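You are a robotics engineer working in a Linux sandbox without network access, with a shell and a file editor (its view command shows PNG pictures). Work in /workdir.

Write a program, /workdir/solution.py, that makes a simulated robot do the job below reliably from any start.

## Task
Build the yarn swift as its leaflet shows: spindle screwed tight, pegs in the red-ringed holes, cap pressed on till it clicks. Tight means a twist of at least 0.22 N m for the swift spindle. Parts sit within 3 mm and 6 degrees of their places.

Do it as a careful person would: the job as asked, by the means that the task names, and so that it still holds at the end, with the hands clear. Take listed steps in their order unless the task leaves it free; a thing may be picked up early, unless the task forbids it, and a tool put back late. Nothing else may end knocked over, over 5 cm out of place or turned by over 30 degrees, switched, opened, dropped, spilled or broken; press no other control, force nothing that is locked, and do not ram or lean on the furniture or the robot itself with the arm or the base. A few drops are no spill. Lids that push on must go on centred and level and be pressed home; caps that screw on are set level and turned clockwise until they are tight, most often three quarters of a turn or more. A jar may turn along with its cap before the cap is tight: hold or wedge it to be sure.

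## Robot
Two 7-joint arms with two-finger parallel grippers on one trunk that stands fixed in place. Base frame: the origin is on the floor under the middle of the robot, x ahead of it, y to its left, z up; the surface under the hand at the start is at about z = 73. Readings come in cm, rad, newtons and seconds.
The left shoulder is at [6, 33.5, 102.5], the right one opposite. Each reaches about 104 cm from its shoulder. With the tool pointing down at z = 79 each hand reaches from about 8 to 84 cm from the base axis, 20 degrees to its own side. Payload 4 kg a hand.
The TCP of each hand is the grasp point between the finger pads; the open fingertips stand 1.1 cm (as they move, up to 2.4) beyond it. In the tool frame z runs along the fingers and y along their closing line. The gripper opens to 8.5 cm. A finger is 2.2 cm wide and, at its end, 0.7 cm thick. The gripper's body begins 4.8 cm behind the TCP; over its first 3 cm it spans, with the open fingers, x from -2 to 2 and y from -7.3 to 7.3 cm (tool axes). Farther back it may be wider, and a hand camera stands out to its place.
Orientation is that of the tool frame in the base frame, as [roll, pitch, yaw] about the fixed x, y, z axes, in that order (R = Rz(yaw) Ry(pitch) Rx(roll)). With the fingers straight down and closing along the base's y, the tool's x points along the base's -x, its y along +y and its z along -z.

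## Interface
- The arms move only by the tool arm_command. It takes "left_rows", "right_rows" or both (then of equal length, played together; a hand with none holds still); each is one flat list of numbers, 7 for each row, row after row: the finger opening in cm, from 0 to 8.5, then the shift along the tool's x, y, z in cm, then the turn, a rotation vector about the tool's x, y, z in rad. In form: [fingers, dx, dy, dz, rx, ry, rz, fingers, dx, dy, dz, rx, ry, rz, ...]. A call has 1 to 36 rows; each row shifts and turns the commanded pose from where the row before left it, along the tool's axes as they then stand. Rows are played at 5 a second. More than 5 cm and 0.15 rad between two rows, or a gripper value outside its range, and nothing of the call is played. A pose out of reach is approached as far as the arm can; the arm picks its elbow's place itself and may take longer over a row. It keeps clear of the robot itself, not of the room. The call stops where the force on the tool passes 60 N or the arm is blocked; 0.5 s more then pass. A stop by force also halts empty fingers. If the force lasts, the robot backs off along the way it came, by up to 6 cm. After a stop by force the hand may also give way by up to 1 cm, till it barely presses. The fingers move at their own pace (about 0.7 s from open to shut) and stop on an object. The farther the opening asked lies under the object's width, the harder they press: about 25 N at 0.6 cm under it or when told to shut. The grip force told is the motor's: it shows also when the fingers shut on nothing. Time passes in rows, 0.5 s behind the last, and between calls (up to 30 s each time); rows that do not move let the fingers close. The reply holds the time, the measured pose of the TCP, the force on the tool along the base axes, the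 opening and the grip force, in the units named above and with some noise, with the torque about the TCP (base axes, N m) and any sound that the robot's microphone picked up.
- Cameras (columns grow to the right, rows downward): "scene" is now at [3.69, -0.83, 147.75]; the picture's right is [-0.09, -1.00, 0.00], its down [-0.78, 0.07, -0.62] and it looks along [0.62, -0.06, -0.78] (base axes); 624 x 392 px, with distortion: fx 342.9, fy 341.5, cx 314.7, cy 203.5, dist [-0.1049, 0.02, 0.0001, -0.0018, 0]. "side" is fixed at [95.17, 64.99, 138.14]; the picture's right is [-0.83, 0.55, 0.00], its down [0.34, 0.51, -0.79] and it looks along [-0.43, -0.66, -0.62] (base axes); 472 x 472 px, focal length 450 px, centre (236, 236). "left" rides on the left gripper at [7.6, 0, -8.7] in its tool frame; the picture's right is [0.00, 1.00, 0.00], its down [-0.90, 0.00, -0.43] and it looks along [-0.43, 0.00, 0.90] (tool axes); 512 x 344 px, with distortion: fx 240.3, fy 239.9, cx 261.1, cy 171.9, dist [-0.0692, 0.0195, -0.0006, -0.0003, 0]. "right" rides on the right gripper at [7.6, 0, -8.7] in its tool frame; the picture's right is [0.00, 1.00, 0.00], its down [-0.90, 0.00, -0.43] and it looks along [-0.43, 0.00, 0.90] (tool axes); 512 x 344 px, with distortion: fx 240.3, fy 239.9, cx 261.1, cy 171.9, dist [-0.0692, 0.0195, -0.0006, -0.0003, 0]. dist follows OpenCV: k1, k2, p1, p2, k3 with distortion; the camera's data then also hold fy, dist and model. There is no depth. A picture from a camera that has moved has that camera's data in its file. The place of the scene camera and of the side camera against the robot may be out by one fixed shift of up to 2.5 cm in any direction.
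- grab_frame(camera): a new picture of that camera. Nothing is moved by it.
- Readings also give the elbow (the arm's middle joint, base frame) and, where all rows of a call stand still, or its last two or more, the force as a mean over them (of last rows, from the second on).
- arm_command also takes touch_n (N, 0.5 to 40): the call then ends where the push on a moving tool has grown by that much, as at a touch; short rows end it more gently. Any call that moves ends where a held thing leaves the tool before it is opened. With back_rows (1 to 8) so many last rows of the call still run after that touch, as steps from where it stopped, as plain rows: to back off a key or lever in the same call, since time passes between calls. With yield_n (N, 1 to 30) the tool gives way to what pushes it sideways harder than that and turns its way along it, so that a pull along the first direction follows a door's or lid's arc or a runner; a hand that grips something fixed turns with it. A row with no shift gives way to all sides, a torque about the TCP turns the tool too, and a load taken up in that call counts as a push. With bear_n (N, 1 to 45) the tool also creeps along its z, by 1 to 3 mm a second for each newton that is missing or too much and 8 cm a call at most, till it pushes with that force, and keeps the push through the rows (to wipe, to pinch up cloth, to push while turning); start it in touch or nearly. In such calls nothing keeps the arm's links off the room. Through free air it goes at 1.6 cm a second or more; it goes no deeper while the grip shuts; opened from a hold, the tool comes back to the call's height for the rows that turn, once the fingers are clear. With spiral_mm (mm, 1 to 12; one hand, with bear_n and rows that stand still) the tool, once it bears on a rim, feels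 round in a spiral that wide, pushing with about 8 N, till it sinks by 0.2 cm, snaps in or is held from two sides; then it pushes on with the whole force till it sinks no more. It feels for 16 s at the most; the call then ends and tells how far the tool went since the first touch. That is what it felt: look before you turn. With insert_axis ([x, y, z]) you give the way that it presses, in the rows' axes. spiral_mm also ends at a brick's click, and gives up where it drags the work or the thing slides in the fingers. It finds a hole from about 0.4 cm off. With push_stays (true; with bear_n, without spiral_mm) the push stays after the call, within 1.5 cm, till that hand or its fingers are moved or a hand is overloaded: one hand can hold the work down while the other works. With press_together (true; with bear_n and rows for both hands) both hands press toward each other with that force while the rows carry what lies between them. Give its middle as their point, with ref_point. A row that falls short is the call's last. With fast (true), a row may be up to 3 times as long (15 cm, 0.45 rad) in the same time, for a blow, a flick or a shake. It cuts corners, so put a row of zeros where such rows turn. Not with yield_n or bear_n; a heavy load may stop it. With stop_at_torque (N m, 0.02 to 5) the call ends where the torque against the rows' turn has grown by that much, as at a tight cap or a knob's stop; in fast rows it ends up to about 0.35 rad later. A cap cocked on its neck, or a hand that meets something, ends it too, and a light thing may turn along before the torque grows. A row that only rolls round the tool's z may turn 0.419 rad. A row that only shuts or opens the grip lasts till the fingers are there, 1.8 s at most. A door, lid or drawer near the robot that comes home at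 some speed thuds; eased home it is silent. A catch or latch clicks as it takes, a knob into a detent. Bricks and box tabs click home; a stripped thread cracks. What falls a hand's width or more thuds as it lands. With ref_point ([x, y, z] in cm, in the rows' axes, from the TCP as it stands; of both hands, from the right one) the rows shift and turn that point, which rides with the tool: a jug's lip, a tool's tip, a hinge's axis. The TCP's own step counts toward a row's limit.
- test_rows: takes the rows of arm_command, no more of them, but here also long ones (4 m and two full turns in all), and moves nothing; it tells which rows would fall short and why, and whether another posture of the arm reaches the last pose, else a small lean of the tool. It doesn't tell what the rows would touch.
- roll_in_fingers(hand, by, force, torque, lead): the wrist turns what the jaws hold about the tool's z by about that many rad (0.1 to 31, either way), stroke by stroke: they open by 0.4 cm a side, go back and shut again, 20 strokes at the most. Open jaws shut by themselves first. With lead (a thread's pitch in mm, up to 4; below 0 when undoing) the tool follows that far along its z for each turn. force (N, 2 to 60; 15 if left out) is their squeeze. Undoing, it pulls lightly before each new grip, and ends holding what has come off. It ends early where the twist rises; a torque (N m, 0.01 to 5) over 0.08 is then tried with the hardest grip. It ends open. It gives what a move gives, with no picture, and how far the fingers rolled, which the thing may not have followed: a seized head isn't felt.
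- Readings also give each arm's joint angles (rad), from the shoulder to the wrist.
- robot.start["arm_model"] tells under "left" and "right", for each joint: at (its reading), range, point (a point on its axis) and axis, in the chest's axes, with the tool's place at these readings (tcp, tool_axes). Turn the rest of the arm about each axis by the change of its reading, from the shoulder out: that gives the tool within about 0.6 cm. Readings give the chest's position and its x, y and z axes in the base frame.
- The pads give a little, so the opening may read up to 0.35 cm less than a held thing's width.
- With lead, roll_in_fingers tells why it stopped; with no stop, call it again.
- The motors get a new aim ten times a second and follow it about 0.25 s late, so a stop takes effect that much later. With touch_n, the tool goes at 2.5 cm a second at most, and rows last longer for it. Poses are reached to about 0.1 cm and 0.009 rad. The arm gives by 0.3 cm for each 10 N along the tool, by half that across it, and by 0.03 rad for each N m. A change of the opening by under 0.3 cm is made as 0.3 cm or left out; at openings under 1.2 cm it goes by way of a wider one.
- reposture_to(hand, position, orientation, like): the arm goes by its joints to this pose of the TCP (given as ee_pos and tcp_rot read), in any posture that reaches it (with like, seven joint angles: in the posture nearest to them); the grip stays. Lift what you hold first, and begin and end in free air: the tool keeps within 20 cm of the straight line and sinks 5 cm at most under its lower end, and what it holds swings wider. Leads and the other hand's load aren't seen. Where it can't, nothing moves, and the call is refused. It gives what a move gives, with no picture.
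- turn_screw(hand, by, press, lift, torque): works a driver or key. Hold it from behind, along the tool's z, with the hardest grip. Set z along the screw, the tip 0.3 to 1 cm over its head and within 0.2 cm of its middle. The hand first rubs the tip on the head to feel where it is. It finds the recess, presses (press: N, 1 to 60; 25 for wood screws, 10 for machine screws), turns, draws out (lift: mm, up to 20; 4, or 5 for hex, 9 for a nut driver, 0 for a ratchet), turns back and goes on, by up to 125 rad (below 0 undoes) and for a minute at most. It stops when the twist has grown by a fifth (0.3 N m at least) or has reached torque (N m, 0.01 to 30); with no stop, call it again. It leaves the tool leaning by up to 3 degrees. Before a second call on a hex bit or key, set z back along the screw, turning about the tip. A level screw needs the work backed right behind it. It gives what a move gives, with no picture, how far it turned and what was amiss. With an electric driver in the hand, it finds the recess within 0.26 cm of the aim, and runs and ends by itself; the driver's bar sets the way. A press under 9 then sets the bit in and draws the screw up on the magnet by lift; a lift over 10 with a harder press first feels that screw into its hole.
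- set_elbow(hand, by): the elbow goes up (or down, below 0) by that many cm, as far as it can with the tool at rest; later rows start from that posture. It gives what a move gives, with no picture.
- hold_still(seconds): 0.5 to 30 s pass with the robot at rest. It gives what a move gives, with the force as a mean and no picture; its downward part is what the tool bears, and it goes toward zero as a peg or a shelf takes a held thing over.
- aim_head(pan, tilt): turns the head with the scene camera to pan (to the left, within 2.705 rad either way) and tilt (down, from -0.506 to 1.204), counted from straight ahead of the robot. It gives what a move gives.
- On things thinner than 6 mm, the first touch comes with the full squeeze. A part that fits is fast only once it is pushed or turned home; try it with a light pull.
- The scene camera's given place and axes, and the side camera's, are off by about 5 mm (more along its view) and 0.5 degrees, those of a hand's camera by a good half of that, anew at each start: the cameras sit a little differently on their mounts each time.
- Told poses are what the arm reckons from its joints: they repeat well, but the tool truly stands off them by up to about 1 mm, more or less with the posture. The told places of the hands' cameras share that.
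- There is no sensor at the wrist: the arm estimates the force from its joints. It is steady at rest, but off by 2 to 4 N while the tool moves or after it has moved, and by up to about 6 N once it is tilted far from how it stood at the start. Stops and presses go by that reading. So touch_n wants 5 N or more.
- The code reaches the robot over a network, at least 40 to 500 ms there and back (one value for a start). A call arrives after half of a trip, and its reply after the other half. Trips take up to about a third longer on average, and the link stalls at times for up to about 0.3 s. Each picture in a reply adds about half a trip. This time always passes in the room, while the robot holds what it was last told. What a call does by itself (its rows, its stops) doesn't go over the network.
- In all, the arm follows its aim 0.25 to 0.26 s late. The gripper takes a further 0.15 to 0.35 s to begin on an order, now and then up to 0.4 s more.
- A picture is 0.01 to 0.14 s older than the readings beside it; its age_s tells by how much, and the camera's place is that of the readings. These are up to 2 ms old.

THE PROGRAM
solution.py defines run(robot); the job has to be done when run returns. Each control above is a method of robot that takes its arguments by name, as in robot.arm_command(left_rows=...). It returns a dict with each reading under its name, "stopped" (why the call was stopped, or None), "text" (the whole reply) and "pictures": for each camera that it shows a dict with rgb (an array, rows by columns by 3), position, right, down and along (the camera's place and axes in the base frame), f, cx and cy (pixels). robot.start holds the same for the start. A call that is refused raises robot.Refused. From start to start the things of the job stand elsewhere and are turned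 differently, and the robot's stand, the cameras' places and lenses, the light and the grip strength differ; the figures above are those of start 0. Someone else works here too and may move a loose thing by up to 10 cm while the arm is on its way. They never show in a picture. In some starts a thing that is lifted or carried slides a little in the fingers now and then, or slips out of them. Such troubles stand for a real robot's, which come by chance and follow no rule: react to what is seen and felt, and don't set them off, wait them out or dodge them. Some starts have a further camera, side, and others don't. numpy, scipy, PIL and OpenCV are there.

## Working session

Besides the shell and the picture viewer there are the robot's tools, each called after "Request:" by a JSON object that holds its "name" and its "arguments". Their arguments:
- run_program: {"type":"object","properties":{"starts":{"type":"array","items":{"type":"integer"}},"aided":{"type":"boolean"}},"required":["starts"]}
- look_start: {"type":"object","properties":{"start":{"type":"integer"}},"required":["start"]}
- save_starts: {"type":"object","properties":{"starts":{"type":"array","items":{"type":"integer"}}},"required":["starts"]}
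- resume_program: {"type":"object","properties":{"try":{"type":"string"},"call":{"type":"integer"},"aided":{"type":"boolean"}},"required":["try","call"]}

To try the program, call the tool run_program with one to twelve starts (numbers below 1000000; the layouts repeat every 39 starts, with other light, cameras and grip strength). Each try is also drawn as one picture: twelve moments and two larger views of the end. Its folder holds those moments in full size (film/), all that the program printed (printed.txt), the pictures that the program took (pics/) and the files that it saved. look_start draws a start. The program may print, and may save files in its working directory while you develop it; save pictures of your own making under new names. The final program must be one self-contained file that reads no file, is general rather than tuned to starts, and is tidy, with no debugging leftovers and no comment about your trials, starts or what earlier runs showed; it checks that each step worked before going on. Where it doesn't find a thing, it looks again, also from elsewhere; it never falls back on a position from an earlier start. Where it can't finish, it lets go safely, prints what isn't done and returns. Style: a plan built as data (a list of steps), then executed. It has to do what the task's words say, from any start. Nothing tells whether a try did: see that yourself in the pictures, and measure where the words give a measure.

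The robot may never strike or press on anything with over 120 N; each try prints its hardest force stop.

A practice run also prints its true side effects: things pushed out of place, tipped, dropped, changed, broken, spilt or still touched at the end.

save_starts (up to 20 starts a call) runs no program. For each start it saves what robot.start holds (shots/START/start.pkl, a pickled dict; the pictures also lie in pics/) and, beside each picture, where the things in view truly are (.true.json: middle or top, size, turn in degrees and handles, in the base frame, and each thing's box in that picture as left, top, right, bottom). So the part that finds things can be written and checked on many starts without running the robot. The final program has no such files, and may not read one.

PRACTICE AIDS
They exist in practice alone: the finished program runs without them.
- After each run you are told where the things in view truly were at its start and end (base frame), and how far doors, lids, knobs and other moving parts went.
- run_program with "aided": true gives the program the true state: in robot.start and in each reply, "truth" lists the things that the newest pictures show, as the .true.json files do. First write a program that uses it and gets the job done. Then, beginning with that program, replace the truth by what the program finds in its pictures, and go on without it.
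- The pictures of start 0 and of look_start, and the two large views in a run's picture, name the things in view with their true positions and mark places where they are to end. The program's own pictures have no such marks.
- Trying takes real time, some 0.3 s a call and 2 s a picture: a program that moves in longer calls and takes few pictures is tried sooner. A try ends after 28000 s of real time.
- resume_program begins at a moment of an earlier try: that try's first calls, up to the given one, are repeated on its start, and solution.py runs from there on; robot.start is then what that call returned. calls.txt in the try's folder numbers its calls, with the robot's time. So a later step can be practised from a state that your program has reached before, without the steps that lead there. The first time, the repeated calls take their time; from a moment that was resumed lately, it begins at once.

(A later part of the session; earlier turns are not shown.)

```bash
cd /workdir; cat src/a_geometry.py src/b_kit.py
```

```text
"""Builds the yarn swift of the leaflet with two arms and their hand cameras.

Lengths are in cm and poses are 4 x 4 matrices in the robot's base frame. Parts are
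found by their colour, measured by fitting their edges, and measured again in the
fingers before they are mated. PLAN, at the end of the file, lists the steps.
"""
import re
from collections import Counter, namedtuple
from contextlib import suppress
from functools import lru_cache
from itertools import islice, product

import cv2
import numpy as np
from scipy.ndimage import maximum_filter1d
from scipy.optimize import linprog
from scipy.spatial import ConvexHull, cKDTree
from scipy.spatial.transform import Rotation

X, Y, Z = np.eye(3)
DEG = np.pi / 180


class Setback(Exception):
    """Something did not go as expected; the step looks again and starts over."""


# ---------------------------------------------------------------- poses

def shift(offset):
    pose = np.eye(4)
    pose[:3, 3] = offset
    return pose


def turn(vector):
    pose = np.eye(4)
    pose[:3, :3] = Rotation.from_rotvec(np.asarray(vector, float)).as_matrix()
    return pose


def flat(x, y, z, yaw=0.0):
    return shift([x, y, z]) @ turn(Z * yaw)


def twist(six):
    return shift(six[:3]) @ turn(six[3:])


def inverse(pose):
    return np.linalg.inv(pose)


def carry(pose, points):
    return np.asarray(points) @ pose[:3, :3].T + pose[:3, 3]


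def carry_each(poses, points):
    return points @ np.swapaxes(poses[..., :3, :3], -1, -2) + poses[..., None, :3, 3]


def raised(pose, by):
    return shift(Z * by) @ pose


def place_of(pose):
    return pose[:3, 3]


def yaw_of(pose):
    return np.arctan2(pose[1, 0], pose[0, 0])


def rotation_vector(matrix):
    return Rotation.from_matrix(matrix[..., :3, :3]).as_rotvec()


def wrap(angle, period=2 * np.pi):
    return (angle + period / 2) % period - period / 2


def length(vectors):
    return np.linalg.norm(vectors, axis=-1)


def unit(vectors):
    return vectors / np.maximum(length(vectors), 1e-9)[..., None]


def circle(radius, z=0.0, count=24, x=0.0):
    angles = np.arange(count) * 2 * np.pi / count
    return np.c_[x + radius * np.cos(angles), radius * np.sin(angles), np.full(count, z)]


def lattice(*axes):
    return np.stack(np.meshgrid(*axes, indexing="ij"), -1).reshape(-1, len(axes))


# ---------------------------------------------------------------- shapes

class Solid:
    """A convex body, given by its corners."""

    def __init__(self, corners):
        self.corners = np.asarray(corners, float)
        self.hull = ConvexHull(self.corners)
        self.planes = np.unique(self.hull.equations.round(4), axis=0)
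        self.low, self.high = self.corners.min(0), self.corners.max(0)

    def distance(self, points):
        return (points @ self.planes[:, :3].T + self.planes[:, 3]).max(-1)

    def hides(self, eye, points, shrink):
        """Which of the points the body covers, seen from the eye."""
        near = eye @ self.planes[:, :3].T + self.planes[:, 3] + shrink
        far = points @ self.planes[:, :3].T + self.planes[:, 3] + shrink
        cut = near / np.where(np.abs(near - far) < 1e-9, 1e-9, near - far)
        enter = np.where(near > 0, np.where(far > 0, 2, cut), 0).max(1)
        leave = np.where((near <= 0) & (far > 0), cut, 1).min(1)
        return enter < leave

    def skin(self, spacing):
        """Points spread over the surface."""
        points = []
        for a, b, c in self.corners[self.hull.simplices]:
            n = int(max(length(b - a), length(c - a), length(c - b)) / spacing * 2) + 1
            u, v = lattice(range(n + 1), range(n + 1)).T / n
            points.append((a + u[:, None] * (b - a) + v[:, None] * (c - a))[u + v <= 1.001])
        points = np.vstack(points)
        _, first = np.unique(np.round(points / spacing), axis=0, return_index=True)
        return np.vstack([self.corners, points[first]])


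def box(xs, ys, zs):
    return Solid(lattice(xs, ys, zs))


def rod(*rings, count=12):
    """A turned body through (radius, height) rings."""
    return Solid(np.vstack([circle(r, z, count) for r, z in rings]))


def line(a, b, weight=1.0):
    """Samples of a straight edge: point, tangent and weight in each row."""
    a, b = np.asarray(a, float), np.asarray(b, float)
    count = max(2, int(length(b - a) / 0.25))
    inset = min(0.15 / length(b - a), 0.35)
    points = a + np.linspace(inset, 1 - inset, count)[:, None] * (b - a)
    return np.c_[points, np.tile(unit(b - a), (count, 1)), np.full(count, weight)]


def hoop(radius, z, x=0.0, weight=1.0):
    points = circle(radius, z, int(12 + radius * 16), x)
    return np.c_[points, unit(np.cross(Z, points - [x, 0, z])), np.full(len(points), weight)]


def bend(below, ring, above):
    """The hoop where two flanks of a turned body meet, with the normals of both in each row."""
    rows = hoop(*ring)
    outward = unit(rows[:, :3] * [1, 1, 0])
    return np.hstack([rows] + [outward * dz - Z * dr for dr, dz in np.diff([below, ring, above], axis=0)])


def outline(corners, weight=1.0):
    return np.vstack([line(a, b, weight) for a, b in zip(corners, np.roll(corners, -1, 0))])


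class Shape:
    """What a thing fills (solids), which edges it shows, and its turned profiles."""

    def __init__(self, solids, edges=(), profiles=()):
        self.solids = solids
        self.edges = np.vstack([np.empty((0, 7)), *edges])
        self.low = np.min([s.low for s in solids], 0)
        self.high = np.max([s.high for s in solids], 0)
        flanks = [line([r0, 0, z0], [r1, 0, z1]) for profile in profiles
                  for (r0, z0), (r1, z1) in zip(profile, profile[1:])]
        self.flanks = np.vstack([np.empty((0, 7)), *flanks])
        bends = [bend(*rings) for profile in profiles for rings in zip(profile, profile[1:], profile[2:])]
        self.bends = np.vstack([np.empty((0, 13)), *bends])

    @lru_cache(None)
    def skin(self, spacing=0.9):
        return np.vstack([solid.skin(spacing) for solid in self.solids])

    def distance(self, points, reach=4.0):
        result = np.full(len(points), reach)
        for solid in self.solids:
            near = ((points > solid.low - reach) & (points < solid.high + reach)).all(1)
            if near.any():
                result[near] = np.minimum(result[near], solid.distance(points[near]))
        return result

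    def contours(self, eye):
        """The fixed edges, and the outline of what is turned, as it is seen from the eye."""
        r, _, z, dr, _, dz, weight = self.flanks.T
        cosine = (r + dr * (eye[2] - z) / dz) / max(np.hypot(eye[0], eye[1]), 1e-6)
        seen = np.abs(cosine) < 0.95
        facing = (self.bends[:, 7:].reshape(-1, 2, 3) * (eye - self.bends[:, None, :3])).sum(2)
        rows = [self.edges, self.bends[facing.prod(1) < 0, :7]]
        for side in (1, -1):
            angle = np.arctan2(eye[1], eye[0]) + side * np.arccos(np.clip(cosine, -1, 1))
            c, s = np.cos(angle), np.sin(angle)
            rows.append(np.c_[r * c, r * s, z, dr * c, dr * s, dz, weight][seen])
        return np.vstack(rows)


class Thing:
    def __init__(self, kind, shape, pose):
        self.kind, self.shape, self.pose = kind, shape, pose

    def at(self, pose):
        return Thing(self.kind, self.shape, pose)

    def distance(self, points):
        return self.shape.distance(carry(inverse(self.pose), points))

    def hides(self, eye, points, shrink=0.04):
        back = inverse(self.pose)
        eye, points = carry(back, eye), carry(back, points)
        return np.any([solid.hides(eye, points, shrink) for solid in self.shape.solids], 0)

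    def skin(self, spacing=0.9):
        return carry(self.pose, self.shape.skin(spacing))


def pieces(things):
    """Each solid of the things, as a thing of its own."""
    return [Thing(thing.kind, Shape([solid]), thing.pose) for thing in things for solid in thing.shape.solids]


def higher_than(height, things):
    return [piece for piece in pieces(things) if carry(piece.pose, piece.shape.solids[0].corners)[:, 2].max() > height]


# ---------------------------------------------------------------- the kit
# Bars lie along their x with the origin in the middle of the underside. Turned parts
# stand along their z with the origin on the face that they rest on when fitted.

BARS = ("dark arm", "pale arm", "foot", "cross bar")
BORE = 0.425
FOOT_HEIGHT, ARM_HEIGHT, WASHER_HEIGHT, CAP_HEIGHT = 2.0, 1.6, 0.4, 2.6
KNOB_HEIGHT, STUD, PIN, PIN_RADIUS = 3.4, 1.8, 3.4, 0.39
PIN_TOP = KNOB_HEIGHT + PIN
TENON, TENON_RADIUS, PEG_HEIGHT, RING_AT = 1.4, 0.36, 8.2, 14.0
SURFACE_GUESS, BOARD_THICKNESS = 73.0, 0.9


def bar(span, width, height, notch_up, holes=(), rings=()):
    """A bar with a half-lap notch and a bore in its middle."""
    x, y, notch, middle = span / 2, width / 2, width / 2 + 0.04, height / 2
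    back, face = (0, height) if notch_up else (height, 0)
    solids = [box((-x, -notch), (-y, y), (0, height)), box((notch, x), (-y, y), (0, height)),
              box((-notch - 0.2, notch + 0.2), (-y, y), (back, middle))]
    side = [(-x, back), (x, back), (x, face), (notch, face), (notch, middle),
            (-notch, middle), (-notch, face), (-x, face)]
    edges = [outline([(a, s * y, z) for a, z in side], 0.5) for s in (1, -1)]
    edges += [line((a, -y, z), (a, y, z)) for a, z in side]
    edges.append(hoop(BORE, middle if notch_up else height, weight=2.0))
    for radius, places in ((BORE, holes), (1.25, rings)):
        edges += [hoop(radius, height, s * a, 2.0) for a in places for s in (1, -1)]
    edges = np.vstack(edges)
    return Shape(solids, [edges[edges[:, 2] > 0.1]])


def turned(profiles, hoops):
    solids = [rod(a, b) for profile in profiles for a, b in zip(profile, profile[1:])]
    return Shape(solids, [hoop(*ring) for ring in hoops], profiles)


KNOB_PROFILE = [(1.87, 0), (2.03, 0.18), (2.03, KNOB_HEIGHT - 0.18), (1.84, KNOB_HEIGHT)]
PEG_PROFILE = [(0.88, 0), (0.89, 0.8), (0.63, 2.9), (0.62, 4.6), (0.89, 6.6), (0.88, 7.6), (0.55, PEG_HEIGHT)]
FOOT_SIZE, ARM_SIZE, HOLES = (20, 3.4, FOOT_HEIGHT), (39, 3.0, ARM_HEIGHT), (10, RING_AT, 18)
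SHAPES = {
    "foot": bar(*FOOT_SIZE, True),
    "cross bar": bar(*FOOT_SIZE, False),
    "dark arm": bar(*ARM_SIZE, True, HOLES, [RING_AT]),
    "pale arm": bar(*ARM_SIZE, False, HOLES, [RING_AT]),
    "washer": turned([[(2.0, 0), (2.0, WASHER_HEIGHT)]],
                     [(1.99, WASHER_HEIGHT - 0.03), (2.0, 0), (0.48, WASHER_HEIGHT, 0, 2.0)]),
    "spindle": turned([[(PIN_RADIUS, -STUD), (PIN_RADIUS, 0)], KNOB_PROFILE,
                       [(PIN_RADIUS, KNOB_HEIGHT), (PIN_RADIUS, PIN_TOP - 0.18), (0.25, PIN_TOP)]],
                      [KNOB_PROFILE[0], KNOB_PROFILE[-1], (0.35, -STUD), (0.25, PIN_TOP)]),
    "peg": turned([[(TENON_RADIUS, -TENON), (TENON_RADIUS, 0)], PEG_PROFILE],
                  [(0.87, 0), (0.3, -TENON), (0.55, PEG_HEIGHT, 0, 0.5)]),
    "cap": turned([[(1.28, 0), (1.28, 1.97), (1.0, 2.45)]], [(1.27, 0), (1.0, 2.45), (BORE, 0, 0, 2.0)]),
}
# A bar that lies upside down counts as one of another shape.
OVERTURNED = {"foot": bar(*FOOT_SIZE, False), "cross bar": bar(*FOOT_SIZE, True),
              "dark arm": bar(*ARM_SIZE, False, HOLES), "pale arm": bar(*ARM_SIZE, True, HOLES)}
# Radius and middle height of the body that a turned part lies on.
BODIES = {"spindle": (2.05, KNOB_HEIGHT / 2), "peg": (0.9, PEG_HEIGHT / 2), "cap": (1.3, CAP_HEIGHT / 2)}

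# The work board has its origin in the middle of its top, with x pointing away from the robot.
BOARD_HALF = np.array([29.0, 43.0])
BOARD_CORNERS = np.c_[BOARD_HALF * [(1, 1), (-1, 1), (-1, -1), (1, -1)], np.zeros(4)]
PEG_SOCKETS = lattice((-9.0, -1.0), (-25.0, -34.0))
SPINDLE_SOCKET, WASHER_POST = np.array([-4.0, 35.0]), np.array([-14.0, 35.0])
SOCKET_HEIGHT, POST_HEIGHT = 1.6, 0.8


def block(x, y, half, height):
    return box((x - half, x + half), (y - half, y + half), (0, height))


def board_shape():
    solids = [block(*at, 1.25, SOCKET_HEIGHT) for at in PEG_SOCKETS]
    solids += [block(*SPINDLE_SOCKET, 1.2, 2.0), block(*WASHER_POST, 1.0, POST_HEIGHT)]
    return Shape(solids, [outline(BOARD_CORNERS)[::4]])


SHAPES["board"] = board_shape()
SHAPES["leaflet"] = Shape([Solid([(x, y, z) for x, z in ((-9.8, 0), (9.7, 0), (4.4, 26.6), (3.0, 26.6))
                                  for y in (-21, 21)])])
LEAFLET_AT = np.array([19.0, 0, 0])


# ---------------------------------------------------------------- the hand

FULL_OPENING = 8.5
CAMERA = np.array([[0, -0.9028, -0.4301, 7.6], [1, 0, 0, 0], [0, -0.4301, 0.9028, -8.65], [0, 0, 0, 1]])


def fingertip(opening):
    """How far the fingertips stand beyond the TCP."""
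    return np.sqrt(5.7 ** 2 - (opening / 2 - 0.55) ** 2) - 3.24


@lru_cache(None)
def finger_shape(opening):
    y, tip = opening / 2, fingertip(opening)
    solids = []
    for s in (1, -1):
        solids.append(box((-1.1, 1.1), (s * y, s * (y + 0.75)), (tip - 3.75, tip)))
        solids.append(box((-0.8, 0.8), (s * (y + 0.7), s * (y + 1.4)), (tip - 4, tip - 0.6)))
        solids.append(box((-1.4, 1.4), (s * y, s * (y + 3)), (tip - 5.4, tip - 3.75)))
        elbow = -6.0 - 0.35 * opening
        solids.append(Solid([(x, s * a, z) for x in (-1.95, 1.95) for a, z in (
            (y + 0.1, tip - 4), (y + 3, tip - 4.2), (6.5, elbow + 0.8), (6.2, elbow - 0.8), (0.8, -8))]))
    return Shape(solids)


PAD_EDGES = [((-1.1, 4.24, -2.5), (-1.1, 4.24, 0.5)), ((-0.6, 4.25, 1.07), (0.6, 4.25, 1.07)),
             ((1.0, 4.3, 0.81), (1.0, 4.9, 0.81)), ((1.1, 4.37, -2.5), (1.1, 4.37, 0.4)),
             ((1.1, 4.4, -2.7), (1.1, 4.9, -2.7)), ((1.1, 4.88, -2.5), (1.1, 4.88, 0.4))]
OPEN_PADS = Shape([box((-1, 1), (-1, 1), (-20, -18))],
                  [line(np.multiply(a, (1, s, 1)), np.multiply(b, (1, s, 1)), 3.0)
                   for a, b in PAD_EDGES for s in (1, -1)])
PALM = Shape([box((-2, 2), (-3.8, 3.8), (-9.5, -4.6)),
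              rod((3.9, -9.5), (3.9, -22), (4.7, -27), (4.7, -35)),
              box((-5.6, -2.7), (-1.6, 1.6), (-11.8, -7.8)),
              box((3.5, 9.8), (-1.5, 1.5), (-12.2, -7.9)),
              box((3.5, 8), (-4.8, 4.8), (-15.8, -13.6))])
```

```bash
cd /workdir; cat src/c_vision.py src/d_finding.py
```

```text
# ---------------------------------------------------------------- pictures

class View:
    """A hand camera's picture, freed of its distortion, where it was taken, and the hands in it."""

    def __init__(self, picture, mount, hands):
        lens = np.array([[picture["f"], 0, picture["cx"]],
                         [0, picture.get("fy", picture["f"]), picture["cy"]], [0, 0, 1.0]])
        height, width = picture["rgb"].shape[:2]
        self.lens = lens + [[0, 0, 20], [0, 0, 12], [0, 0, 0]]
        u, v = cv2.initUndistortRectifyMap(lens, np.array(picture.get("dist", np.zeros(5)), float),
                                           None, self.lens, (width + 40, height + 24), cv2.CV_32FC1)
        self.image = cv2.remap(picture["rgb"].astype(np.float32), u, v, cv2.INTER_CUBIC,
                               borderMode=cv2.BORDER_REPLICATE)
        self.smooth = cv2.GaussianBlur(self.image, (0, 0), 0.6)
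        self.inside = (u > 1) & (u < width - 2) & (v > 1) & (v < height - 2)
        told = shift(picture["position"])
        told[:3, :3] = Rotation.from_matrix(
            np.array([picture["right"], picture["down"], picture["along"]]).T).as_matrix()
        self.tool = told @ inverse(CAMERA)
        self.mount, self.hands = mount, hands

    @property
    def camera(self):
        return self.tool @ self.mount

    def project(self, points, camera=None):
        """Pixels and depths of points of the base frame."""
        local = carry(inverse(self.camera if camera is None else camera), points) @ self.lens.T
        return local[..., :2] / np.maximum(local[..., 2:], 0.5), local[..., 2]

    def shadow(self, things, margin):
        """The pixels that the things cover, widened by a margin."""
        mask = np.zeros(self.inside.shape, np.uint8)
        for thing in things:
            for solid in thing.shape.solids:
                pixels, depth = self.project(carry(thing.pose, solid.corners))
                if (depth > 0.5).sum() > 2:
                    corners = pixels[depth > 0.5].clip(-4000, 4000).round().astype(np.int32)
                    cv2.fillConvexPoly(mask, cv2.convexHull(corners), 1)
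        return cv2.dilate(mask, np.ones((2 * margin + 1,) * 2, np.uint8)) > 0


def facing(view, point):
    """A frame at the point whose z runs along the line of sight."""
    along = unit(point - place_of(view.camera))
    return shift(point) @ turn(unit(np.cross(Z, along)) * np.arccos(along[2]))


def sample(image, pixels):
    pixels = pixels.astype(np.float32)
    return cv2.remap(image, pixels[..., 0], pixels[..., 1], cv2.INTER_LINEAR)


# ---------------------------------------------------------------- fitting edges

Edges = namedtuple("Edges", "points normals weights pixels offsets strengths")


def visible_edges(view, thing, blockers):
    """The thing's edge samples that show clearly in the view: points, pixels, normals, weights."""
    eye = place_of(view.camera)
    rows = thing.shape.contours(carry(inverse(thing.pose), eye))
    points = carry(thing.pose, rows[:, :3])
    pixels, depth = view.project(points)
    ahead, _ = view.project(carry(thing.pose, rows[:, :3] + 0.05 * rows[:, 3:6]))
    normals = unit(ahead - pixels)[:, ::-1] * [1, -1]
    keep = (depth > 3) & (length(ahead - pixels) > 0.012 * view.lens[0, 0] / np.maximum(depth, 1))
    keep &= sample(view.inside.astype(np.float32), pixels[None])[0] > 0.99
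    keep[keep] = ~thing.hides(eye, points[keep], 0.06)
    for other in blockers:
        keep[keep] = ~other.hides(eye, points[keep], -0.12 if other.kind == "fingers" else 0.06)
    rows, points, pixels, normals = rows[keep], points[keep], pixels[keep], normals[keep]
    weights = rows[:, 6].copy()
    a, b = cKDTree(pixels).query_pairs(3.5, output_type="ndarray").T
    gap = np.abs(((pixels[a] - pixels[b]) * normals[a]).sum(1))
    crowded = (np.abs((normals[a] * normals[b]).sum(1)) > 0.97) & (gap > 0.6) & (gap < 2.6)
    weights[np.r_[a[crowded], b[crowded]]] *= 0.15
    return rows[:, :3], pixels, normals, weights


def seek_edges(view, thing, blockers, reach):
    """Looks across each visible edge of the thing for the steps in the picture."""
    points, pixels, normals, weights = visible_edges(view, thing, blockers)
    if len(points) < 4:
        return None
    steps = np.arange(-reach - 1.5, reach + 1.6, 0.5)
    across = pixels[:, None] + steps[:, None] * normals[:, None]
    along = normals[:, None, ::-1] * [0.7, -0.7]
    colours = sum(sample(view.smooth, across + k * along) for k in (-1, 0, 1)) / 3
    slope = length(colours[:, 4:] - colours[:, :-4]) / 2
    before, peak, after = slope[:, :-2], slope[:, 1:-1], slope[:, 2:]
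    bend = np.minimum(before - 2 * peak + after, -1e-6)
    offsets = steps[3:-3] + 0.25 * (before - after) / bend
    strength = np.where((peak > before) & (peak >= after), np.clip((peak - 2.5) / 10, 0, 1), 0)
    strength *= np.sqrt(peak / np.maximum(peak.max(1, keepdims=True), 1e-6))
    best = np.argsort(-strength, 1)[:, :3 + reach // 4]
    return Edges(points, normals, weights, pixels, np.take_along_axis(offsets, best, 1),
                 np.take_along_axis(strength, best, 1))


def match(edges, slid, slack):
    """For samples slid along their normals: the miss to the likeliest step, and its support."""
    misses = edges.offsets - slid[..., None]
    support = edges.strengths / (1 + (misses / slack) ** 2) ** 2
    best = support.argmax(-1)[..., None]
    return np.take_along_axis(misses, best, -1)[..., 0], np.take_along_axis(support, best, -1)[..., 0]


# A sight is one thing in one view. Each of its links names an unknown twist, given in a
# frame, that moves the thing (sign 1) or the camera (sign -1).
Sight = namedtuple("Sight", "view thing blockers links")
Link = namedtuple("Link", "unknown frame sign")


def unknown(spreads, spread, frame, sign=1):
    """Adds an unknown twist with that prior spread to the list, and returns a link to it."""
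    spreads.append(spread)
    return Link(len(spreads) - 1, frame, sign)


def group_links(spreads, things, spread, frame):
    """Links for things that move as one, but for the play of a bar in another's notch."""
    whole = unknown(spreads, spread, frame)
    return [[unknown(spreads, (0.02, 0.02, 0, 0, 0, 0.015), thing.pose), whole] if n and thing.kind in BARS else [whole]
            for n, thing in enumerate(things)]


def moved(sight, values):
    """A sight's thing as it stands against its view, with the unknown twists applied."""
    pose = sight.thing.pose
    for link in sight.links:
        motion = twist(values[link.unknown])
        pose = link.frame @ (motion if link.sign > 0 else inverse(motion)) @ inverse(link.frame) @ pose
    return sight.thing.at(pose)


def sliding(sight, edges, values):
    """How far the twists have slid each sample along its normal, and how fast they do so."""
    view = sight.view
    points = carry(moved(sight, values).pose, edges.points)
    pixels, depth = view.project(points)
    rate = edges.normals @ view.lens[:2]
    rate[:, 2] -= (edges.normals * pixels).sum(1)
    rate = rate / depth[:, None] @ view.camera[:3, :3].T
    jacobian = np.zeros((len(points), len(values), 6))
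    for link in sight.links:
        parts = rate, np.cross(points - place_of(link.frame), rate)
        jacobian[:, link.unknown] = link.sign * np.hstack([part @ link.frame[:3, :3] for part in parts])
    return ((pixels - edges.pixels) * edges.normals).sum(1), jacobian.reshape(len(points), -1)


def scan(sights, spreads, reach):
    """Of many twists drawn within the spreads, those under which most edge is borne out."""
    spreads, random = np.array(spreads, float), np.random.default_rng(0)
    best, found = np.zeros_like(spreads), []
    for sight in sights:
        edges = seek_edges(sight.view, sight.thing, sight.blockers, reach)
        if edges is not None:
            found.append((edges, sliding(sight, edges, best)[1]))
    singly = [(np.eye(len(spreads))[n, :, None], 2.0) for n in reversed(range(len(spreads)))]
    for scale, slack in [(1.0, 3.5), (0.4, 2.5)] + singly + [(0.15, 2.0)]:
        trials = best + scale * spreads * random.normal(size=(400,) + spreads.shape)
        trials[0] = best
        total = -0.3 * ((trials / np.maximum(spreads, 1e-6)) ** 2).sum((1, 2))
        for edges, jacobian in found:
            total += match(edges, trials.reshape(400, -1) @ jacobian.T, slack)[1] @ edges.weights
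        best = trials[total.argmax()]
    return best


def adjust(sights, spreads, reaches):
    """Finds the twists, with the given prior spreads, that lay the edges on the pictures.

    Edges are sought within each of the reaches in turn, in pixels. Returns the twists,
    and for each sight the amount of edge that is borne out and the amount that should show.
    """
    prior = 1 / np.maximum(np.ravel(spreads), 1e-5) ** 2
    values = np.zeros((len(spreads), 6))
    for reach in reaches:
        if reach > 6:
            values = scan(sights, spreads, reach)
            continue
        found = [seek_edges(s.view, moved(s, values), s.blockers, reach) for s in sights]
        for slack in (reach * 0.6, reach * 0.45, reach * 0.3):
            normal, pull = np.diag(prior), -prior * values.ravel()
            for sight, edges in zip(sights, found):
                if edges is not None:
                    slid, jacobian = sliding(sight, edges, values)
                    miss, support = match(edges, slid, slack)
                    weighted = jacobian.T * (support * edges.weights / max(slack, 1.0))
                    normal += weighted @ jacobian
                    pull += weighted @ miss
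            values += np.linalg.solve(normal, pull).reshape(-1, 6)
    scores = np.zeros((len(sights), 2))
    for score, sight, edges in zip(scores, sights, found):
        if edges is not None:
            support = match(edges, sliding(sight, edges, values)[0], 1.5)[1]
            score[:] = support @ edges.weights, edges.weights.sum()
    return values, scores


# ---------------------------------------------------------------- finding things by colour

# Mean and spread of log(red / green), log(blue / green) and log(green), against the board's.
TINTS = {
    "board": ((0, 0, -0.1), (0.08, 0.08, 0.6)),
    "foot": ((0.46, -0.29, 0.2), (0.07, 0.07, 0.25)),
    "cross bar": ((0.67, -0.23, -0.05), (0.08, 0.1, 0.25)),
    "dark arm": ((0.47, -0.01, -0.25), (0.08, 0.08, 0.3)),
    "pale arm": ((0.3, -0.09, 0.48), (0.1, 0.07, 0.16)),
    "washer": ((0.2, 0.15, 0.62), (0.08, 0.08, 0.22)),
    "spindle": ((0.5, -0.08, -0.45), (0.09, 0.1, 0.45)),
    "peg": ((0.71, -0.32, -0.35), (0.09, 0.11, 0.4)),
    "cap": ((1.13, 0.09, -0.5), (0.18, 0.12, 0.45)),
}
TO_TINTS = np.float32([[1, 0, 0], [-1, -1, 1], [0, 1, 0]])
# Length, width and height of the patch of its colour that a lying part shows from above.
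PATCHES = {
    "foot": FOOT_SIZE, "cross bar": FOOT_SIZE, "dark arm": ARM_SIZE, "pale arm": ARM_SIZE,
    "washer": (3.4, 3.4, 0.8), "spindle": (3.4, 3.4, 2.1), "peg": (8.0, 1.4, 0.9), "cap": (2.4, 2.4, 1.3),
}
# A bar's patch tells its line well, but less well where along it the bar lies.
SLIDES = sorted(np.arange(-7, 8) * 1.5, key=abs)
# Heights over the board at which a fallen part may lie: partly on it, on the base, or on the arms.
PERCHES = (1.0, 2.0, 4.0, 7.0)
MAP_STEP = 0.5
MAP = np.stack(np.meshgrid(np.arange(5, 115, MAP_STEP), np.arange(-80, 80, MAP_STEP), indexing="ij"), -1)


@lru_cache(64)
def likeness(view, kind):
    """For each pixel, how like the colour of that kind of thing it is, from 0 to 1."""
    logs = np.log(np.maximum(view.smooth, 0) + 8)
    tints = logs @ TO_TINTS
    board = (tints[..., 0] < -0.04) & (tints[..., 1] < -0.05) & (view.smooth[..., 1] > 35)
    if board.mean() < 0.02:
        return np.zeros(board.shape, np.float32)
    mean, spread = np.float32(TINTS[kind])
    mean += np.median(tints[board], 0)
    # An overexposed channel may be as bright as the others and the kind's colour suggest.
    hue = np.float32([mean[0], 0, mean[1]])
    logs = np.where(view.smooth > 205, (logs - hue).max(-1, keepdims=True) + hue, logs)
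    return np.exp(-0.5 * (((logs @ TO_TINTS - mean) / spread) ** 2).sum(-1))


def map_at(height):
    return np.dstack([MAP, np.full(MAP.shape[:2], height)])


def colour_at(points, kind, views, covers):
    """How like the kind's colour the points look, and how well they are seen."""
    total, weight = np.zeros((2,) + points.shape[:-1], np.float32)
    for view in views:
        pixels, depth = view.project(points)
        free = view.inside & ~view.shadow(view.hands + covers, 2)
        seen = sample(free.astype(np.float32), pixels) * (depth > 3) * (30 / np.maximum(depth, 15)) ** 2
        total += seen * sample(likeness(view, kind), pixels)
        weight += seen
    return total / np.maximum(weight, 1e-6), np.minimum(weight * 5, 1)


def patches(kind, size, height, yaws, views, covers, count=2, within=True):
    """The places (x, y, yaw) where a rectangle of the kind's colour shows best."""
    like, seen = colour_at(map_at(height), kind, views, covers)
    like = like * seen + 0.2 * (1 - seen)
    half = np.array(size) / 2
    span = np.arange(-int(length(half + 3) / MAP_STEP), int(length(half + 3) / MAP_STEP) + 1) * MAP_STEP
    x, y = np.meshgrid(span, span, indexing="ij")
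    scores = []
    for yaw in yaws:
        c, s = np.cos(yaw), np.sin(yaw)
        out = np.maximum(np.abs(c * x + s * y) - half[0], np.abs(c * y - s * x) - half[1])
        inner, rim = np.clip(0.5 - out / MAP_STEP, 0, 1), (out > 0.9) & (out < 2.4)
        scores.append(cv2.filter2D(like, -1, inner / inner.sum() - 0.7 * rim / rim.sum()))
    best, turns, found = np.max(scores, 0) * within, np.argmax(scores, 0), []
    while len(found) < count and best.max() > (0.15 if not found else 0.7 * found[0][0]):
        cell = np.unravel_index(best.argmax(), best.shape)
        found.append((best[cell], (*MAP[cell], yaws[turns[cell]])))
        best[length(MAP - MAP[cell]) < 3] = 0
    return [place for _, place in found]


def lying(kind, x, y, z, yaw):
    """The pose of a turned part on its side, with the middle of its body over x, y."""
    radius, middle = BODIES[kind]
    return flat(x, y, z + radius, yaw) @ turn(Y * np.pi / 2) @ shift(-Z * middle)


def ways_to_rest(kind, x, y, z, yaw):
    """The poses in which a part may rest, given where its colour shows."""
    upright = flat(x, y, z, yaw)
    if kind in BARS:
        return [upright]
    if kind == "washer":
        return [upright, shift(Z * POST_HEIGHT) @ upright]
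    if kind == "peg":
        return [lying(kind, x, y, z, yaw + a) for a in (0, np.pi)]
    on_side = [lying(kind, x, y, z, a) for a in np.arange(0, 360, 20) * DEG]
    if kind == "spindle":
        return on_side + [shift(Z * 2.0) @ upright]
    return on_side + [upright, upright @ shift(Z * CAP_HEIGHT) @ turn(X * np.pi)]


def middle_of(thing):
    return carry(thing.pose, (thing.shape.low + thing.shape.high) / 2)


def colour_shares(things, kind, views, others, least_seen=0.4):
    """How much each of some things of one shape shows the colour of that kind, where it is seen."""
    shape = things[0].shape
    outward = (shape.skin() - (shape.low + shape.high) / 2) / (shape.high - shape.low).clip(3)
    skins = carry_each(np.array([thing.pose for thing in things]), shape.skin() - 0.9 * outward)
    like, seen = colour_at(skins, kind, views, higher_than(skins[..., 2].max(1).mean(), others))
    return (like * seen).mean(1) / np.maximum(seen.mean(1), least_seen)


def refit(things, views, others, spread, reaches, axes=np.eye(4)):
    """The one motion that fits the things to the views, and the share and amount of edge that bear it out."""
    frame, spreads = shift(middle_of(things[0]) - place_of(axes)) @ axes, []
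    linked = list(zip(things, group_links(spreads, things, spread, frame)))
    sights = [Sight(view, thing, view.hands + others + [t for t in things if t is not thing], links)
              for view in views for thing, links in linked]
    values, scores = adjust(sights, spreads, reaches)
    amount, expected = scores.sum(0)
    return frame @ twist(values[0]) @ inverse(frame), amount / max(expected, 1.0), amount


Fit = namedtuple("Fit", "thing share amount merit")


def is_askew(thing):
    """Whether a thing neither stands upright nor lies level."""
    return length(thing.pose[2, :2]) > 0.003 and abs(thing.pose[2, 2]) > 0.003


def fitted(thing, views, others, reaches):
    """A resting thing, slid and turned to fit the views. One that lies askew may also rise and tip."""
    spread, axes = (0.6, 0.6, 0, 0, 0, 0.15), np.eye(4)
    if is_askew(thing):
        size = thing.shape.high - thing.shape.low
        spread, axes = (0.5, 0.5, 0.5, *1.2 / np.maximum(np.roll(size, 1), np.roll(size, 2)).clip(6)), thing.pose
    motion, share, amount = refit([thing], views, others, spread, reaches, axes)
    return Fit(thing.at(motion @ thing.pose), share, amount, amount * share ** 2)


def least_share(kind):
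    """The share of its edges that a thing must show, to count as seen. A bar's long ones prove little."""
    return 0.62 if kind in BARS else 0.36


def best_fit(guesses, views, others, possible=lambda thing: True):
    """Of several lists of guesses at a thing, the fit that the views bear out best; None if none is."""
    def ranked(fits):
        return sorted(fits, key=lambda fit: -fit.merit)

    fits = []
    for things in guesses:
        if len(things) > 4:
            things = [fit.thing for fit in ranked(fitted(thing, views, others, (5,)) for thing in things)[:4]]
        new = [fitted(thing, views, others, (12, 4, 3, 2)) for thing in things]
        fits = ranked(fits + [fit for fit in new if fit.amount > 15 and possible(fit.thing)])
        if fits and fits[0].share > 0.7:
            break
    return fits[0] if fits and fits[0].share > least_share(fits[0].thing.kind) - 0.04 else None


def on_board(board, points, margin=0.0):
    local = carry(inverse(board.pose), points)
    return (np.abs(local[..., :2]) < BOARD_HALF - margin).all(-1)


def find_board(views, top):
    """The green board, as the rectangle of its size that holds the most green."""
    like, seen = colour_at(map_at(top), "board", views, [])
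    green = cv2.morphologyEx((like * seen > 0.4).astype(np.uint8), cv2.MORPH_OPEN, np.ones((3, 3)))
    if green.sum() * MAP_STEP ** 2 < 1500:
        return None
    places = patches("board", 2 * BOARD_HALF, top, np.arange(-15, 16, 1.5) * DEG, views, [], 1)
    fit = best_fit([[Thing("board", SHAPES["board"], flat(x, y, top, yaw))] for x, y, yaw in places], views, [])
    return fit and fit.thing


def peg_in_socket(views, board, others):
    """The fit of a peg that stands in a socket of the board and is none of the others; or None."""
    for x, y in PEG_SOCKETS:
        peg = Thing("peg", SHAPES["peg"], board.pose @ shift([x, y, SOCKET_HEIGHT]))
        shaft = carry(peg.pose, np.outer(np.arange(1, 7.5, 0.5), Z))[None]
        like, seen = colour_at(shaft, "peg", views, [t for t in others if t.kind != "peg"])
        if (like * seen).mean() > 0.3 and all(t.distance(shaft[0]).min() > 0 for t in others):
            return best_fit([[peg]], views, others + [board])
    return None


def guesses_at(kind, views, covers, top, within=True):
    """Lists of guesses at a part that rests at that height, by where its colour shows."""
    span, width, height = PATCHES[kind]
    yaws = np.arange(0, 180, 120 / span if span > width else 180) * DEG
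    slides = [along for along in SLIDES if abs(along) < (0.3 * span if kind in BARS else 1)]
    places = patches(kind, (span, width), top + height, yaws, views, covers, within=within)
    return [[Thing(kind, SHAPES[kind], pose @ shift(X * along)) for pose in ways_to_rest(kind, x, y, top, yaw)]
            for x, y, yaw in places for along in slides]


def has_own_colour(thing, views, others):
    """Whether a part shows the colour of its kind, more than that of its twin in size."""
    shares = {twin: colour_shares([thing], twin, views, others)[0]
              for twin in PATCHES if PATCHES[twin] == PATCHES[thing.kind]}
    return shares[thing.kind] >= max(0.15, *shares.values())


def find_level(kind, views, board, others, lift=0.0):
    """The fit of a part that rests square, that high over the board or on the table beside it; or None."""
    top, guesses = board.pose[2, 3] + lift, []
    for things in guesses_at(kind, views, others, top):
        for on in {bool(on_board(board, middle_of(things[0]), margin)) for margin in (-2.5, 2.5)}:
            guesses.append([thing.at(raised(thing.pose, 0 if on else -BOARD_THICKNESS)) for thing in things])

    def possible(thing):
        sunk = thing.skin()[:, 2].min() < top - 0.5
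        over_board = on_board(board, middle_of(thing), -0.5 if sunk else -1.0)
        return sunk != over_board and has_own_colour(thing, views, others)

    in_socket = kind == "peg" and peg_in_socket(views, board, others)
    return in_socket or best_fit(guesses, views, others + [board], possible)


def settled(thing, relief):
    """The thing, let down on to what is under it and tipped till it rests there."""
    for most in (0.3, 0.12):
        points, middle = thing.skin(), middle_of(thing)
        levers = np.c_[np.ones(len(points)), (points - middle)[:, :2]]
        rise, along_x, along_y = linprog((1, 0, 0), -levers, points[:, 2] - relief.height(points),
                                         bounds=((None, None), (-most, most), (-most, most))).x
        thing = thing.at(shift(middle + Z * rise) @ turn([along_y, -along_x, 0]) @ shift(-middle) @ thing.pose)
    return thing


def find_perched(kind, views, board, others):
    """The fit of a part that lies on other things or leans on them; or None."""
    top, random = board.pose[2, 3], np.random.default_rng(len(views))
    broad = [piece for piece in pieces(others) if (piece.shape.high - piece.shape.low)[:2].min() > 1]
    relief, within = Relief(broad + [board], top - BOARD_THICKNESS), on_board(board, map_at(top), 1.0)

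    def scored(guesses):
        """Lists of level guesses, with how much colour they show once they have come to rest."""
        return [(colour_shares([settled(thing, relief) for thing in things[::5]], kind, views, others, 1.0).mean()
                 * on_board(board, middle_of(things[0])), things) for things in guesses]

    def nudged(things, along, across, yaw):
        frame = flat(*middle_of(things[0]), yaw_of(things[0].pose))
        motion = frame @ flat(along, across, 0, yaw) @ inverse(frame)
        return [thing.at(motion @ thing.pose) for thing in things]

    guesses = []
    for lift in PERCHES:
        best = scored(guesses_at(kind, views, higher_than(top + lift + PATCHES[kind][2], others), top + lift, within))
        for spread in np.outer((1, 0.6, 0.3), (3.0, 1.2, 0.1) if kind in BARS else (0.8, 0.8, 0.15)):
            best = sorted(best, key=lambda row: -row[0])[:3]
            best += scored(nudged(things, *random.normal(0, spread)) for _, things in best for _ in range(7))
        guesses += sorted(best, key=lambda row: -row[0])[:1]
    guesses = [things for _, things in sorted(guesses, key=lambda row: -row[0])]
    if kind in BARS:
        guesses += [nudged(things, along, 0, 0) for along in SLIDES[1:9] for things in guesses[:2]]
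    guesses = [[settled(thing, relief) for thing in things] for things in guesses]
    if kind in BARS:
        guesses = [[bar, other_way_up(bar)] + [rolled(bar, by) for by in (-0.6, -0.3, 0.3, 0.6) if is_askew(bar)]
                   for bar, in guesses]
    return best_fit(guesses, views, others + [board], lambda thing: has_own_colour(thing, views, others))


def rolled(bar, by):
    middle = shift(Z * bar.shape.high[2] / 2)
    return bar.at(bar.pose @ middle @ turn(X * by) @ inverse(middle))


def other_way_up(thing):
    """The part, turned over where it lies."""
    if thing.kind in BARS:
        return Thing(thing.kind, (SHAPES if is_overturned(thing) else OVERTURNED)[thing.kind], thing.pose)
    middle = shift(Z * BODIES[thing.kind][1])
    return thing.at(thing.pose @ middle @ turn(Y * np.pi) @ inverse(middle))


def is_overturned(thing):
    return thing.shape is not SHAPES[thing.kind]


def find_anyhow(kind, views, board, others):
    """The fit of a part that may have fallen, however it has come to lie; or None."""
    level, perched = find_level(kind, views, board, others), find_perched(kind, views, board, others)
    if perched and perched.share > least_share(kind) + 0.1 and (not level or perched.merit > 1.15 * level.merit):
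        return perched
    return level


def rough_mount(views):
    """Where the camera sits on the hand, by the open finger pads in its views."""
    fits = []
    for offset in lattice((0,), (-0.3, 0, 0.3), (-1.0, -0.5, 0, 0.5, 1.0)):
        for view in views:
            view.mount = CAMERA @ shift(offset)
        sights = [Sight(view, Thing("pads", OPEN_PADS, view.tool), [], [Link(0, view.camera, -1)])
                  for view in views]
        values, scores = adjust(sights, [(0.3, 0.3, 0.4, 0, 0, 0.005)], (20, 4, 3, 2))
        fits.append((scores[:, 0].sum(), views[0].mount @ twist(values[0])))
    return max(fits, key=lambda fit: fit[0])[1]


def calibrate(views_by_hand, bars, others):
    """How each camera sits on its hand, from the bars and the open finger pads in its views.

    Returns the mounts, and the height by which the bars truly lie above where they were found.
    """
    spreads = [(0.15,) * 3 + (0.006,) * 3] * 2 + [(0, 0, 0.15, 0, 0, 0)]
    spreads += [(1, 1, 0.02, 0.001, 0.001, 0.05)] * len(bars)
    sights = []
    for hand, views in enumerate(views_by_hand):
        for view in views:
            mount = Link(hand, view.camera, -1)
            links = [Link(2, np.eye(4), 1), Link(len(spreads), view.tool, -1), mount]
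            spreads.append((0.04,) * 3 + (0.001,) * 3)
            sights.append(Sight(view, Thing("pads", OPEN_PADS, view.tool), [], [mount]))
            for n, thing in enumerate(bars):
                blockers = view.hands + others + [b for b in bars if b is not thing]
                sights.append(Sight(view, thing, blockers, [Link(3 + n, thing.pose, 1)] + links))
    values, _ = adjust(sights, spreads, (5, 4, 3, 2, 2))
    return [views[0].mount @ twist(value) for views, value in zip(views_by_hand, values)], values[2, 2]
```

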